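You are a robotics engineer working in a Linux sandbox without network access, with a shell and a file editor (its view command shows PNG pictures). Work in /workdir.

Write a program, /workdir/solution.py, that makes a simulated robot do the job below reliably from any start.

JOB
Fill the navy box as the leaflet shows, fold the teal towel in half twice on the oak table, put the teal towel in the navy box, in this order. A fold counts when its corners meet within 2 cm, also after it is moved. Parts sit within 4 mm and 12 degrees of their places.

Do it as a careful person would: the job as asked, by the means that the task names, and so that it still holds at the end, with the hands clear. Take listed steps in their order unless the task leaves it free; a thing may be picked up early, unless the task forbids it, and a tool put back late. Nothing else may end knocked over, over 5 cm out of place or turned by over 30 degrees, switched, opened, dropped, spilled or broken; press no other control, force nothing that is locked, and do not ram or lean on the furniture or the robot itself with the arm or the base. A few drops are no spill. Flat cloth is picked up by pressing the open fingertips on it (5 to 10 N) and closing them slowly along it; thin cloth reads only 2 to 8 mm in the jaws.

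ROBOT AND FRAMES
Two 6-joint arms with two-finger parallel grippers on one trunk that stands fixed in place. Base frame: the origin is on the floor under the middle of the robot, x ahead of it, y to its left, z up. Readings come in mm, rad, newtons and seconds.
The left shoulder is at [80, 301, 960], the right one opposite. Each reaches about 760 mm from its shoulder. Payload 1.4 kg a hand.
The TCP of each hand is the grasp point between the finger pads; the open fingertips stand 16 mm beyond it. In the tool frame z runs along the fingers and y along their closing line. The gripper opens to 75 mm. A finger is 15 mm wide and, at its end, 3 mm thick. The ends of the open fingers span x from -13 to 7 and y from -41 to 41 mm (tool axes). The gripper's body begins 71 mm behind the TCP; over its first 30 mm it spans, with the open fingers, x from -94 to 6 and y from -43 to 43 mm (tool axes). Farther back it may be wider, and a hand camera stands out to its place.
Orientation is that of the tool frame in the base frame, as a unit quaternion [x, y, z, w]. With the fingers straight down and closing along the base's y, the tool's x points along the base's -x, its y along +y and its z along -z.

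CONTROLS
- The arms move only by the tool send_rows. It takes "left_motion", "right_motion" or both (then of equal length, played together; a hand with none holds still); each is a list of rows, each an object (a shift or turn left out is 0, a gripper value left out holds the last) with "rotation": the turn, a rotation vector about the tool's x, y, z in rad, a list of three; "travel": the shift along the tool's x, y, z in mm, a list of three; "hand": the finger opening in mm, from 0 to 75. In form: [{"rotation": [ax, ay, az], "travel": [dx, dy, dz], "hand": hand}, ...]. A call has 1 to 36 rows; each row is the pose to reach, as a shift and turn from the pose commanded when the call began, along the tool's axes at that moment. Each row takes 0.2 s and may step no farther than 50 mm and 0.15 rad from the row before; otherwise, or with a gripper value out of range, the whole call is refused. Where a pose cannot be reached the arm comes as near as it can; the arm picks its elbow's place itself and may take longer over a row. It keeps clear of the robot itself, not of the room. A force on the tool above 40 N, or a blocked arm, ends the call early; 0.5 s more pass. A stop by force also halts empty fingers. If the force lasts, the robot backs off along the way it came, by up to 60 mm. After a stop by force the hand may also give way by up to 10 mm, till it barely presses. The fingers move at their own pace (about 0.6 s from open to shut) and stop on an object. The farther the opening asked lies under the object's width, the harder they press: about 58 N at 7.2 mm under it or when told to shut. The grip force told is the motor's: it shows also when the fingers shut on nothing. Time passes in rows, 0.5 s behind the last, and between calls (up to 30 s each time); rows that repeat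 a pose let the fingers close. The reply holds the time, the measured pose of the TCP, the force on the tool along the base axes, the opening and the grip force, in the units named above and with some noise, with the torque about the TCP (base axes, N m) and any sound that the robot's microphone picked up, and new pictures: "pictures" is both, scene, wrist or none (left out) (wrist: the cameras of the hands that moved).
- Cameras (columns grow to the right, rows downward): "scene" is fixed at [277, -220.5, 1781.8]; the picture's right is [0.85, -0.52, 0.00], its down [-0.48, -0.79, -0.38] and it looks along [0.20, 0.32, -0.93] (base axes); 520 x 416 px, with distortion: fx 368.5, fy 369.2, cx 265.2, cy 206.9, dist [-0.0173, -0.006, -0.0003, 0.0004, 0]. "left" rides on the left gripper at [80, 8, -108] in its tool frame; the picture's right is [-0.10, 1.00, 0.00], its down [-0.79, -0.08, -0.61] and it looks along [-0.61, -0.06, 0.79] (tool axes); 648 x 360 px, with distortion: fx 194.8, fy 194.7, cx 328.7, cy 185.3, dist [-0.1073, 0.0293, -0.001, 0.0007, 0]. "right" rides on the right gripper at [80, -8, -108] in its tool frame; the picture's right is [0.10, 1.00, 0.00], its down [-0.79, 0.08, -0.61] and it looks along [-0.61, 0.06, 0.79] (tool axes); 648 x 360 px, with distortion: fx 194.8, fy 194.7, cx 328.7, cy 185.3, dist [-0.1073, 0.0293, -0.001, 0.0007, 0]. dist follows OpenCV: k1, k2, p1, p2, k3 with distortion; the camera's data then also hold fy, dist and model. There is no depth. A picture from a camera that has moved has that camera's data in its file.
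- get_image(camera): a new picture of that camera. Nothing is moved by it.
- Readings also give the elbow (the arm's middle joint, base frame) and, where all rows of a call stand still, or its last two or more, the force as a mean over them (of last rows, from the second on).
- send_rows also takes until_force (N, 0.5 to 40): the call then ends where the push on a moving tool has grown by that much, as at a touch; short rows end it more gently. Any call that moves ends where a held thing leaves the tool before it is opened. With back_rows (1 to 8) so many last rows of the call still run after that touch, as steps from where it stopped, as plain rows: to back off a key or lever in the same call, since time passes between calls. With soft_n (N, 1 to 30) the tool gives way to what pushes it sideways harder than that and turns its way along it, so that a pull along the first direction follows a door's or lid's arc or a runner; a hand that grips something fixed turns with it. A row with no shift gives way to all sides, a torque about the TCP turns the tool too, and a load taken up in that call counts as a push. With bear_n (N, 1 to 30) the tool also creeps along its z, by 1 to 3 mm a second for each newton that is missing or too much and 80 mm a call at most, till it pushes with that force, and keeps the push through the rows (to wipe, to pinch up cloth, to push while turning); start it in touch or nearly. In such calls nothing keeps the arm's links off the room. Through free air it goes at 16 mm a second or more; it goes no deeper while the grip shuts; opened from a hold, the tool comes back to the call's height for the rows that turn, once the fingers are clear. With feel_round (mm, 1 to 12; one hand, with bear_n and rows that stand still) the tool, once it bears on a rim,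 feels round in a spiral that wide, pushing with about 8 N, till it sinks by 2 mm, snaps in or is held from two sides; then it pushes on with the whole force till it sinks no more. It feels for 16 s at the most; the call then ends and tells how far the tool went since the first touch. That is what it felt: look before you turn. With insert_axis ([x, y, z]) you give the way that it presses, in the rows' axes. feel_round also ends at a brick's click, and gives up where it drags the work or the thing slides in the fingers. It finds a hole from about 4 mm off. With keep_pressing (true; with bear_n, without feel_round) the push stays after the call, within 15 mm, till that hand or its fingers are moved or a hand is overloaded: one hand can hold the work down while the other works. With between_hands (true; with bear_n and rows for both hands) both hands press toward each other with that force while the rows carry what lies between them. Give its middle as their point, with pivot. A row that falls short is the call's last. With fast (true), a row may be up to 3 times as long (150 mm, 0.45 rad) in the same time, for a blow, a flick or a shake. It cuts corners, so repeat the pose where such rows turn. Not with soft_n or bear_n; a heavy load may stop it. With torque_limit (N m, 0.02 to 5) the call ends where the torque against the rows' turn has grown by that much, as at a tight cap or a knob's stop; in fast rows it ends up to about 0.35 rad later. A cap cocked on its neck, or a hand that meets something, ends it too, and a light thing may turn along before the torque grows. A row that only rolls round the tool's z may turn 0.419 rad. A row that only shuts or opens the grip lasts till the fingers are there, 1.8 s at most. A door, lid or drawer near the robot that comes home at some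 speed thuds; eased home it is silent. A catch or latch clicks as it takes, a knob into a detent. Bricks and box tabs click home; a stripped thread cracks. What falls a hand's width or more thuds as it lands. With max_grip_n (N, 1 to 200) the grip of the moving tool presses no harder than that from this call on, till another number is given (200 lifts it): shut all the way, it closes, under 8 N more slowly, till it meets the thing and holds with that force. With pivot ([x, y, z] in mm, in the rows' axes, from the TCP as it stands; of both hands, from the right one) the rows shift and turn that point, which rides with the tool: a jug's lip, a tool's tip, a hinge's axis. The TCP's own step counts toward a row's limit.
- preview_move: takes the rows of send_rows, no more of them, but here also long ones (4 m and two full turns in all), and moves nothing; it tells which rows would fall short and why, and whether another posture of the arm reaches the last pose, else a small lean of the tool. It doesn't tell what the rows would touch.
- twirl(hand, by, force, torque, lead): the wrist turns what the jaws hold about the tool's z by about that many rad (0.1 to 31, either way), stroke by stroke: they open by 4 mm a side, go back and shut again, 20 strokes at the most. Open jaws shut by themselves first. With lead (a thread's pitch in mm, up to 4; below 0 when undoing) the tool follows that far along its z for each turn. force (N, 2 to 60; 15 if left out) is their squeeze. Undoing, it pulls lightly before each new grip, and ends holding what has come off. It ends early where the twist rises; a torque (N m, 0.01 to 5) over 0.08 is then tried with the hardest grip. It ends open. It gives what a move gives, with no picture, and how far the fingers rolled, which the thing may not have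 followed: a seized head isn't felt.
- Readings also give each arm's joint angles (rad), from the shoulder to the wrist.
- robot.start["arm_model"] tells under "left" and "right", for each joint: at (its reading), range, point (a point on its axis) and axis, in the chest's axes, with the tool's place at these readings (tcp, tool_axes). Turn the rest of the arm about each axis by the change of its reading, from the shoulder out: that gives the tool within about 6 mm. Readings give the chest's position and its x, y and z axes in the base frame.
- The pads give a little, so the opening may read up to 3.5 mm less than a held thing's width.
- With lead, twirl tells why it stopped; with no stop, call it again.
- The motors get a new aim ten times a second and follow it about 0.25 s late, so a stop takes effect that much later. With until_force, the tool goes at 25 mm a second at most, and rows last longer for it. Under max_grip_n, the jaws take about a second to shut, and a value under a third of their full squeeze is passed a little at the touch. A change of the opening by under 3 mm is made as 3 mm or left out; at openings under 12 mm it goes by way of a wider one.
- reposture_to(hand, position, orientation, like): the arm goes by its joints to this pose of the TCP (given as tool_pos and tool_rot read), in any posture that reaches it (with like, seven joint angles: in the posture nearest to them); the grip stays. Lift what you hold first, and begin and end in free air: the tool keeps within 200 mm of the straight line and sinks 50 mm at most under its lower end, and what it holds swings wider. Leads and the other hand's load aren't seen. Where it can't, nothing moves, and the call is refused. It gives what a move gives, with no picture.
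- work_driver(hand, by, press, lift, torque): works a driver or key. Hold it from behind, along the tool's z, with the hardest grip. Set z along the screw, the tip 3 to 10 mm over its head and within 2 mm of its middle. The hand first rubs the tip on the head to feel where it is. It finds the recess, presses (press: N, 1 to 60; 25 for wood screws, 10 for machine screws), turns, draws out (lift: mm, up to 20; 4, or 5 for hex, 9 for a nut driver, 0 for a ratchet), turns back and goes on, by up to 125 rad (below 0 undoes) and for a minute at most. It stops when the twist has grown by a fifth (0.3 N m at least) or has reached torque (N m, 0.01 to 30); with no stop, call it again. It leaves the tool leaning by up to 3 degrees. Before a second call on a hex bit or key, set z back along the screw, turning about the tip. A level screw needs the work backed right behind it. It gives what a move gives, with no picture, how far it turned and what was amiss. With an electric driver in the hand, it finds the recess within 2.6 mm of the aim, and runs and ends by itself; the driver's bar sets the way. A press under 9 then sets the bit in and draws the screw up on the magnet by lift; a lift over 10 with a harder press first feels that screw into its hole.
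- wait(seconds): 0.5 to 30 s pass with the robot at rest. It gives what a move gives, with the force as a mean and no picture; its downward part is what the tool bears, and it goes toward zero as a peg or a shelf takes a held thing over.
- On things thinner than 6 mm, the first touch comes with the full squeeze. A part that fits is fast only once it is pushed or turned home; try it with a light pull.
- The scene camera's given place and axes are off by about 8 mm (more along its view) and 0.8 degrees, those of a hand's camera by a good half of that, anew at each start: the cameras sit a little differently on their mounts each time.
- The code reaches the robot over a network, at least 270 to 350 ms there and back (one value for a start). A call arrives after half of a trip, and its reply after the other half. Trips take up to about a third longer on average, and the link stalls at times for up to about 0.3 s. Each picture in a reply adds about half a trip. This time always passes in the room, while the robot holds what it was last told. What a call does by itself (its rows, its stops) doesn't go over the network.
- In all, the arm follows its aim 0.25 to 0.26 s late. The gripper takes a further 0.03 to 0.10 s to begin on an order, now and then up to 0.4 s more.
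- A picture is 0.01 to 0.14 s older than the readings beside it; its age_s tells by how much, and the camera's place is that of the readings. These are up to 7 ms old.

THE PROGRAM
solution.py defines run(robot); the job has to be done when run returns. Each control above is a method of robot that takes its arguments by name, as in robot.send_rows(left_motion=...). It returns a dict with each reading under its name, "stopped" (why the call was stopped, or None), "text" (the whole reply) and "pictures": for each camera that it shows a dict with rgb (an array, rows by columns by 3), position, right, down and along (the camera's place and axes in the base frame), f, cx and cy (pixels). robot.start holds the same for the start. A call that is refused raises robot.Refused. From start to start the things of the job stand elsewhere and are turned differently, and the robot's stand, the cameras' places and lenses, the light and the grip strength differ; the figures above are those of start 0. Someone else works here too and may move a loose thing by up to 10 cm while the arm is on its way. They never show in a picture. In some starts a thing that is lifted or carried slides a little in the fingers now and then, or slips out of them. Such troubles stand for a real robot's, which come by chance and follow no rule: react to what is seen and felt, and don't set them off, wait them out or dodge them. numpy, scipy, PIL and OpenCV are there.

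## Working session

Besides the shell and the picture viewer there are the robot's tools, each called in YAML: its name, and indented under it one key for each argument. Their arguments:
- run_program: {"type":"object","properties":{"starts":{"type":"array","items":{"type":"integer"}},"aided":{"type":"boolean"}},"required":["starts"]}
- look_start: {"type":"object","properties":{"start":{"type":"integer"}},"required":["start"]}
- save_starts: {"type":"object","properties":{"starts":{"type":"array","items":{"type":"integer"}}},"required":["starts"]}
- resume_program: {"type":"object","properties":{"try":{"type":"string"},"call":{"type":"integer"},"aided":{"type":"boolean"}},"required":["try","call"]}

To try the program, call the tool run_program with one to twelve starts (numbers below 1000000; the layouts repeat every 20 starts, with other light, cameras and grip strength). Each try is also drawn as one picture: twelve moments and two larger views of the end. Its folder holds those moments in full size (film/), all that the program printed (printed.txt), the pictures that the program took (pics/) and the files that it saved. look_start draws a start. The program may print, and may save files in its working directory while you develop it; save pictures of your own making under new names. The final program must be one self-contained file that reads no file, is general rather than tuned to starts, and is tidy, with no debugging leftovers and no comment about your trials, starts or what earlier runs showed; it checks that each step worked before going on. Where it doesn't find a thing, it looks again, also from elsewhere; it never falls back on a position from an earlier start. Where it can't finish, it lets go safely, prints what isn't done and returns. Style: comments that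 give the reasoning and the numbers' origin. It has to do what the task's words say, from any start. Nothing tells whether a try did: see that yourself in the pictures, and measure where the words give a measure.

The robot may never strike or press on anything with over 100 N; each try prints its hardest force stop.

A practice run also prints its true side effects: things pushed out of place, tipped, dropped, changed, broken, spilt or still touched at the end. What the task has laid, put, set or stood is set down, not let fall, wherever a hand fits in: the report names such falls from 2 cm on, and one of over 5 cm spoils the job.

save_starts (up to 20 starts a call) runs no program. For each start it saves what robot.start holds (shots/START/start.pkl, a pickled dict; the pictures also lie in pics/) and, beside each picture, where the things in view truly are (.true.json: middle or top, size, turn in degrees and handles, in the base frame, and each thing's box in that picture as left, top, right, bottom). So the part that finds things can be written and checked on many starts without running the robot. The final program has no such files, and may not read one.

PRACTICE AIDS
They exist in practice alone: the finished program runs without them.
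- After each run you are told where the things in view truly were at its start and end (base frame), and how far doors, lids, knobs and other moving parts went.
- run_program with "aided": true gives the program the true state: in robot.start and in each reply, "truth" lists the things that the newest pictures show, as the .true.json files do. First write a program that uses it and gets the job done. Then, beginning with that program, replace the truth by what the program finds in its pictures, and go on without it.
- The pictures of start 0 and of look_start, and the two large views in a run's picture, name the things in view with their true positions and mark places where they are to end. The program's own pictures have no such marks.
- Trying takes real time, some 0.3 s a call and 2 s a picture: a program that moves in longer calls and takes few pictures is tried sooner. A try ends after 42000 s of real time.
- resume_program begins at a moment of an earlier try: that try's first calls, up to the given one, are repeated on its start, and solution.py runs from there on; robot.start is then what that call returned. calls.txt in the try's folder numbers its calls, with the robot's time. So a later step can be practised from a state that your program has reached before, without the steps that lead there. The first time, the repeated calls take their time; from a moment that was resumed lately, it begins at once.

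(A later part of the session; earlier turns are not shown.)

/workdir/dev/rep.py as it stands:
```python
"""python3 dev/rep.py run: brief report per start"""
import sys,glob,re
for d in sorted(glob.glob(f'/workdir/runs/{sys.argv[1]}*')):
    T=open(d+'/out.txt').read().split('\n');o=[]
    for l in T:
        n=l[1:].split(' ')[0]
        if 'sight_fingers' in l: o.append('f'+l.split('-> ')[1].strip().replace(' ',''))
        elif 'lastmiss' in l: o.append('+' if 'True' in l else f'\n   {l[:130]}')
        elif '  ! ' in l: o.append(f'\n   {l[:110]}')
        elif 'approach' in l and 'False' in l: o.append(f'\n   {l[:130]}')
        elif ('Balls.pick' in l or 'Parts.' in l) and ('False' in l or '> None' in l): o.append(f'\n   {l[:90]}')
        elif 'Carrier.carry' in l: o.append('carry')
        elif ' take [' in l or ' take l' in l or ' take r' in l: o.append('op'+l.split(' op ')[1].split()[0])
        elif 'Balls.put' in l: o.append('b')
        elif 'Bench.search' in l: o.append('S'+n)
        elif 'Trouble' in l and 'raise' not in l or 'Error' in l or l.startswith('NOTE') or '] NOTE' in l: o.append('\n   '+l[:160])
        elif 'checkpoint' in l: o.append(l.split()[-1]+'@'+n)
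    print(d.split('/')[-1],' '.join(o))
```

run_program:
  starts: [1,2,4,9]
  aided: true

```text
start 1: the program ran to its end; ended at 447 s after 216 calls; force stops 0; side effects: none; picture: runs/043_start1/film.png
truly, at the start (base frame, mm): white gift ball middle [305.0, 432.0, 761.0], turned 110.0 degrees; yellow gift ball middle [629.0, 479.0, 761.0], turned 8.0 degrees; pink gift ball middle [480.0, 465.0, 773.0], turned -180.0 degrees; orange golf tee middle [369.0, 395.0, 781.0], turned -90.0 degrees; orange golf tee middle [404.0, 396.0, 781.0], turned -90.0 degrees; orange golf tee middle [440.0, 396.0, 781.0], turned -90.0 degrees; orange golf tee middle [476.0, 396.0, 781.0], turned -90.0 degrees; silver pitch repairer middle [524.0, 395.0, 782.0], turned -90.0 degrees; red ball marker middle [574.0, 395.0, 766.0], turned -90.0 degrees; teal towel middle [525.0, 139.0, 743.0], its own corners [[379.0, 335.0, 743.0], [383.0, -45.0, 743.0], [662.0, -53.0, 743.0], [658.0, 328.0, 745.0]], 100% lying open; oak table top [640.0, 100.0, 740.0], turned -90.0 degrees; navy box top [561.0, -235.0, 746.0], turned -90.0 degrees; navy box middle [500.0, -235.0, 757.0], turned -90.0 degrees; wooden stock block middle [475.0, 432.0, 751.0], turned -90.0 degrees
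truly, at the end (base frame, mm): white gift ball middle [427.0, -160.0, 777.0], turned -35.0 degrees; yellow gift ball middle [427.0, -235.0, 777.0], turned -143.0 degrees; pink gift ball middle [427.0, -310.0, 777.0], turned 50.0 degrees; orange golf tee middle [367.0, -130.0, 781.0], turned -105.0 degrees; orange golf tee middle [367.0, -164.0, 781.0], turned -105.0 degrees; orange golf tee middle [463.0, -184.0, 834.0], turned -120.0 degrees; orange golf tee middle [482.0, -209.0, 821.0], turned -150.0 degrees; silver pitch repairer middle [514.0, -242.0, 810.0], turned -135.0 degrees; red ball marker middle [542.0, -277.0, 780.0], turned -127.0 degrees; teal towel middle [525.0, 139.0, 743.0], its own corners [[379.0, 335.0, 743.0], [383.0, -45.0, 743.0], [662.0, -53.0, 743.0], [658.0, 328.0, 745.0]], 100% lying open; oak table top [640.0, 100.0, 740.0], turned -90.0 degrees; navy box top [561.0, -235.0, 746.0], turned -90.0 degrees; navy box middle [500.0, -235.0, 757.0], turned -90.0 degrees
Not done: box tee 3 (the tee 3 is not in its place); box tee 4; box pitch repairer; box ball marker; clear the towel; fold the towel twice and lay it in the box; put the block back (the block stands out of reach)

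start 2: the program ran to its end; ended at 733 s after 378 calls; force stops 1, the hardest at 40 N; side effects: none; picture: runs/043_start2/film.png
truly, at the start (base frame, mm): white gift ball middle [267.0, 434.0, 761.0], turned -61.0 degrees; yellow gift ball middle [591.0, 507.0, 761.0], turned -176.0 degrees; pink gift ball middle [339.0, 548.0, 761.0], turned 150.0 degrees; orange golf tee middle [350.0, 321.0, 781.0], turned -92.0 degrees; orange golf tee middle [386.0, 322.0, 781.0], turned -92.0 degrees; orange golf tee middle [422.0, 320.0, 781.0], turned -92.0 degrees; orange golf tee middle [458.0, 319.0, 781.0], turned -92.0 degrees; silver pitch repairer middle [506.0, 317.0, 782.0], turned -92.0 degrees; red ball marker middle [556.0, 315.0, 766.0], turned -92.0 degrees; teal towel middle [381.0, 89.0, 743.0], its own corners [[245.0, 292.0, 743.0], [230.0, -88.0, 743.0], [508.0, -109.0, 743.0], [523.0, 271.0, 745.0]], 100% lying open; oak table top [540.0, 50.0, 740.0], turned -90.0 degrees; navy box top [461.0, -285.0, 746.0], turned -90.0 degrees; navy box middle [400.0, -285.0, 757.0], turned -90.0 degrees; wooden stock block middle [458.0, 356.0, 751.0], turned -92.0 degrees
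truly, at the end (base frame, mm): white gift ball middle [327.0, -210.0, 777.0], turned 16.0 degrees; yellow gift ball middle [327.0, -285.0, 777.0], turned 28.0 degrees; pink gift ball middle [327.0, -360.0, 777.0], turned -39.0 degrees; orange golf tee middle [268.0, -182.0, 781.0], turned -72.0 degrees; orange golf tee middle [269.0, -211.0, 781.0], turned -135.0 degrees; orange golf tee middle [269.0, -244.0, 781.0], turned -110.0 degrees; orange golf tee middle [269.0, -275.0, 781.0], turned -87.0 degrees; silver pitch repairer middle [267.0, -317.0, 782.0], turned -90.0 degrees; red ball marker middle [268.0, -373.0, 766.0], turned -90.0 degrees; teal towel middle [441.0, -273.0, 759.0], its own corners [[389.0, -369.0, 761.0], [391.0, -371.0, 755.0], [385.0, -375.0, 749.0], [378.0, -340.0, 770.0]], 27% lying open; oak table top [540.0, 50.0, 740.0], turned -90.0 degrees; navy box top [461.0, -285.0, 746.0], turned -90.0 degrees; navy box middle [400.0, -285.0, 757.0], turned -90.0 degrees; wooden stock block middle [457.0, 356.0, 751.0], turned -92.0 degrees
Done.

start 4: the program ran to its end; ended at 274 s after 167 calls; force stops 0; side effects: none; picture: runs/043_start4/film.png
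truly, at the start (base frame, mm): white gift ball middle [363.0, 558.0, 761.0], turned 81.0 degrees; yellow gift ball middle [232.0, 397.0, 761.0], turned -93.0 degrees; pink gift ball middle [465.0, 548.0, 761.0], turned 68.0 degrees; orange golf tee middle [297.0, 391.0, 781.0], turned -98.0 degrees; orange golf tee middle [332.0, 387.0, 781.0], turned -98.0 degrees; orange golf tee middle [368.0, 383.0, 781.0], turned -98.0 degrees; orange golf tee middle [403.0, 378.0, 781.0], turned -98.0 degrees; silver pitch repairer middle [451.0, 370.0, 782.0], turned -98.0 degrees; red ball marker middle [500.0, 364.0, 766.0], turned -98.0 degrees; teal towel middle [363.0, 115.0, 743.0], its own corners [[207.0, 303.0, 743.0], [231.0, -76.0, 743.0], [510.0, -69.0, 743.0], [485.0, 311.0, 745.0]], 100% lying open; oak table top [540.0, 100.0, 740.0], turned -90.0 degrees; navy box top [461.0, -235.0, 746.0], turned -90.0 degrees; wooden stock block middle [407.0, 414.0, 751.0], turned -98.0 degrees; navy box middle [400.0, -235.0, 757.0], turned -90.0 degrees; leaflet middle [702.0, 101.0, 873.0], turned -86.0 degrees
truly, at the end (base frame, mm): white gift ball middle [363.0, 558.0, 761.0], turned 81.0 degrees; yellow gift ball middle [232.0, 397.0, 761.0], turned -93.0 degrees; pink gift ball middle [327.0, -310.0, 777.0], turned -100.0 degrees; orange golf tee middle [297.0, 388.0, 781.0], turned -97.0 degrees; orange golf tee middle [330.0, 387.0, 781.0], turned -98.0 degrees; orange golf tee middle [366.0, 382.0, 781.0], turned -96.0 degrees; orange golf tee middle [401.0, 377.0, 781.0], turned -97.0 degrees; silver pitch repairer middle [447.0, 369.0, 782.0], turned -98.0 degrees; red ball marker middle [500.0, 360.0, 766.0], turned -98.0 degrees; teal towel middle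 [363.0, 115.0, 743.0], its own corners [[207.0, 303.0, 743.0], [232.0, -77.0, 743.0], [510.0, -69.0, 743.0], [485.0, 311.0, 745.0]], 100% lying open; oak table top [540.0, 100.0, 740.0], turned -90.0 degrees; navy box top [461.0, -235.0, 746.0], turned -90.0 degrees; wooden stock block middle [407.0, 412.0, 751.0], turned -98.0 degrees; navy box middle [400.0, -235.0, 757.0], turned -90.0 degrees
Not done: box the yellow ball (the yellow ball is not in its cup); box the white ball; box tee 1; box tee 2; box tee 3; box tee 4; box pitch repairer; box ball marker; clear the towel; fold the towel twice and lay it in the box

start 9: the program ran to its end; ended at 647 s after 340 calls; force stops 0; side effects: none; picture: runs/043_start9/film.png
truly, at the start (base frame, mm): white gift ball middle [271.0, 455.0, 761.0], turned -138.0 degrees; yellow gift ball middle [720.0, 427.0, 761.0], turned 55.0 degrees; pink gift ball middle [629.0, 578.0, 761.0], turned 149.0 degrees; orange golf tee middle [325.0, 369.0, 781.0], turned -88.0 degrees; orange golf tee middle [360.0, 371.0, 781.0], turned -88.0 degrees; orange golf tee middle [396.0, 373.0, 781.0], turned -88.0 degrees; orange golf tee middle [432.0, 374.0, 781.0], turned -88.0 degrees; silver pitch repairer middle [480.0, 375.0, 782.0], turned -88.0 degrees; red ball marker middle [530.0, 377.0, 766.0], turned -88.0 degrees; teal towel middle [406.0, 129.0, 743.0], its own corners [[248.0, 315.0, 743.0], [277.0, -64.0, 743.0], [555.0, -53.0, 743.0], [526.0, 326.0, 745.0]], 100% lying open; oak table top [590.0, 100.0, 740.0], turned -90.0 degrees; navy box top [511.0, -235.0, 746.0], turned -90.0 degrees; wooden stock block middle [429.0, 411.0, 751.0], turned -88.0 degrees; navy box middle [450.0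, -235.0, 757.0], turned -90.0 degrees
truly, at the end (base frame, mm): white gift ball middle [377.0, -160.0, 777.0], turned 14.0 degrees; yellow gift ball middle [377.0, -235.0, 777.0], turned -84.0 degrees; pink gift ball middle [377.0, -310.0, 777.0], turned -32.0 degrees; orange golf tee middle [318.0, -132.0, 781.0], turned -112.0 degrees; orange golf tee middle [318.0, -163.0, 781.0], turned -112.0 degrees; orange golf tee middle [318.0, -195.0, 781.0], turned -113.0 degrees; orange golf tee middle [319.0, -225.0, 781.0], turned -116.0 degrees; silver pitch repairer middle [319.0, -267.0, 782.0], turned -90.0 degrees; red ball marker middle [317.0, -321.0, 766.0], turned -90.0 degrees; teal towel middle [497.0, -230.0, 758.0], its own corners [[438.0, -313.0, 765.0], [456.0, -353.0, 753.0], [454.0, -348.0, 749.0], [439.0, -288.0, 768.0]], 30% lying open; oak table top [590.0, 100.0, 740.0], turned -90.0 degrees; navy box top [511.0, -235.0, 746.0], turned -90.0 degrees; wooden stock block middle [435.0, 411.0, 751.0], turned -88.0 degrees; navy box middle [450.0, -235.0, 757.0], turned -90.0 degrees
Done.
```

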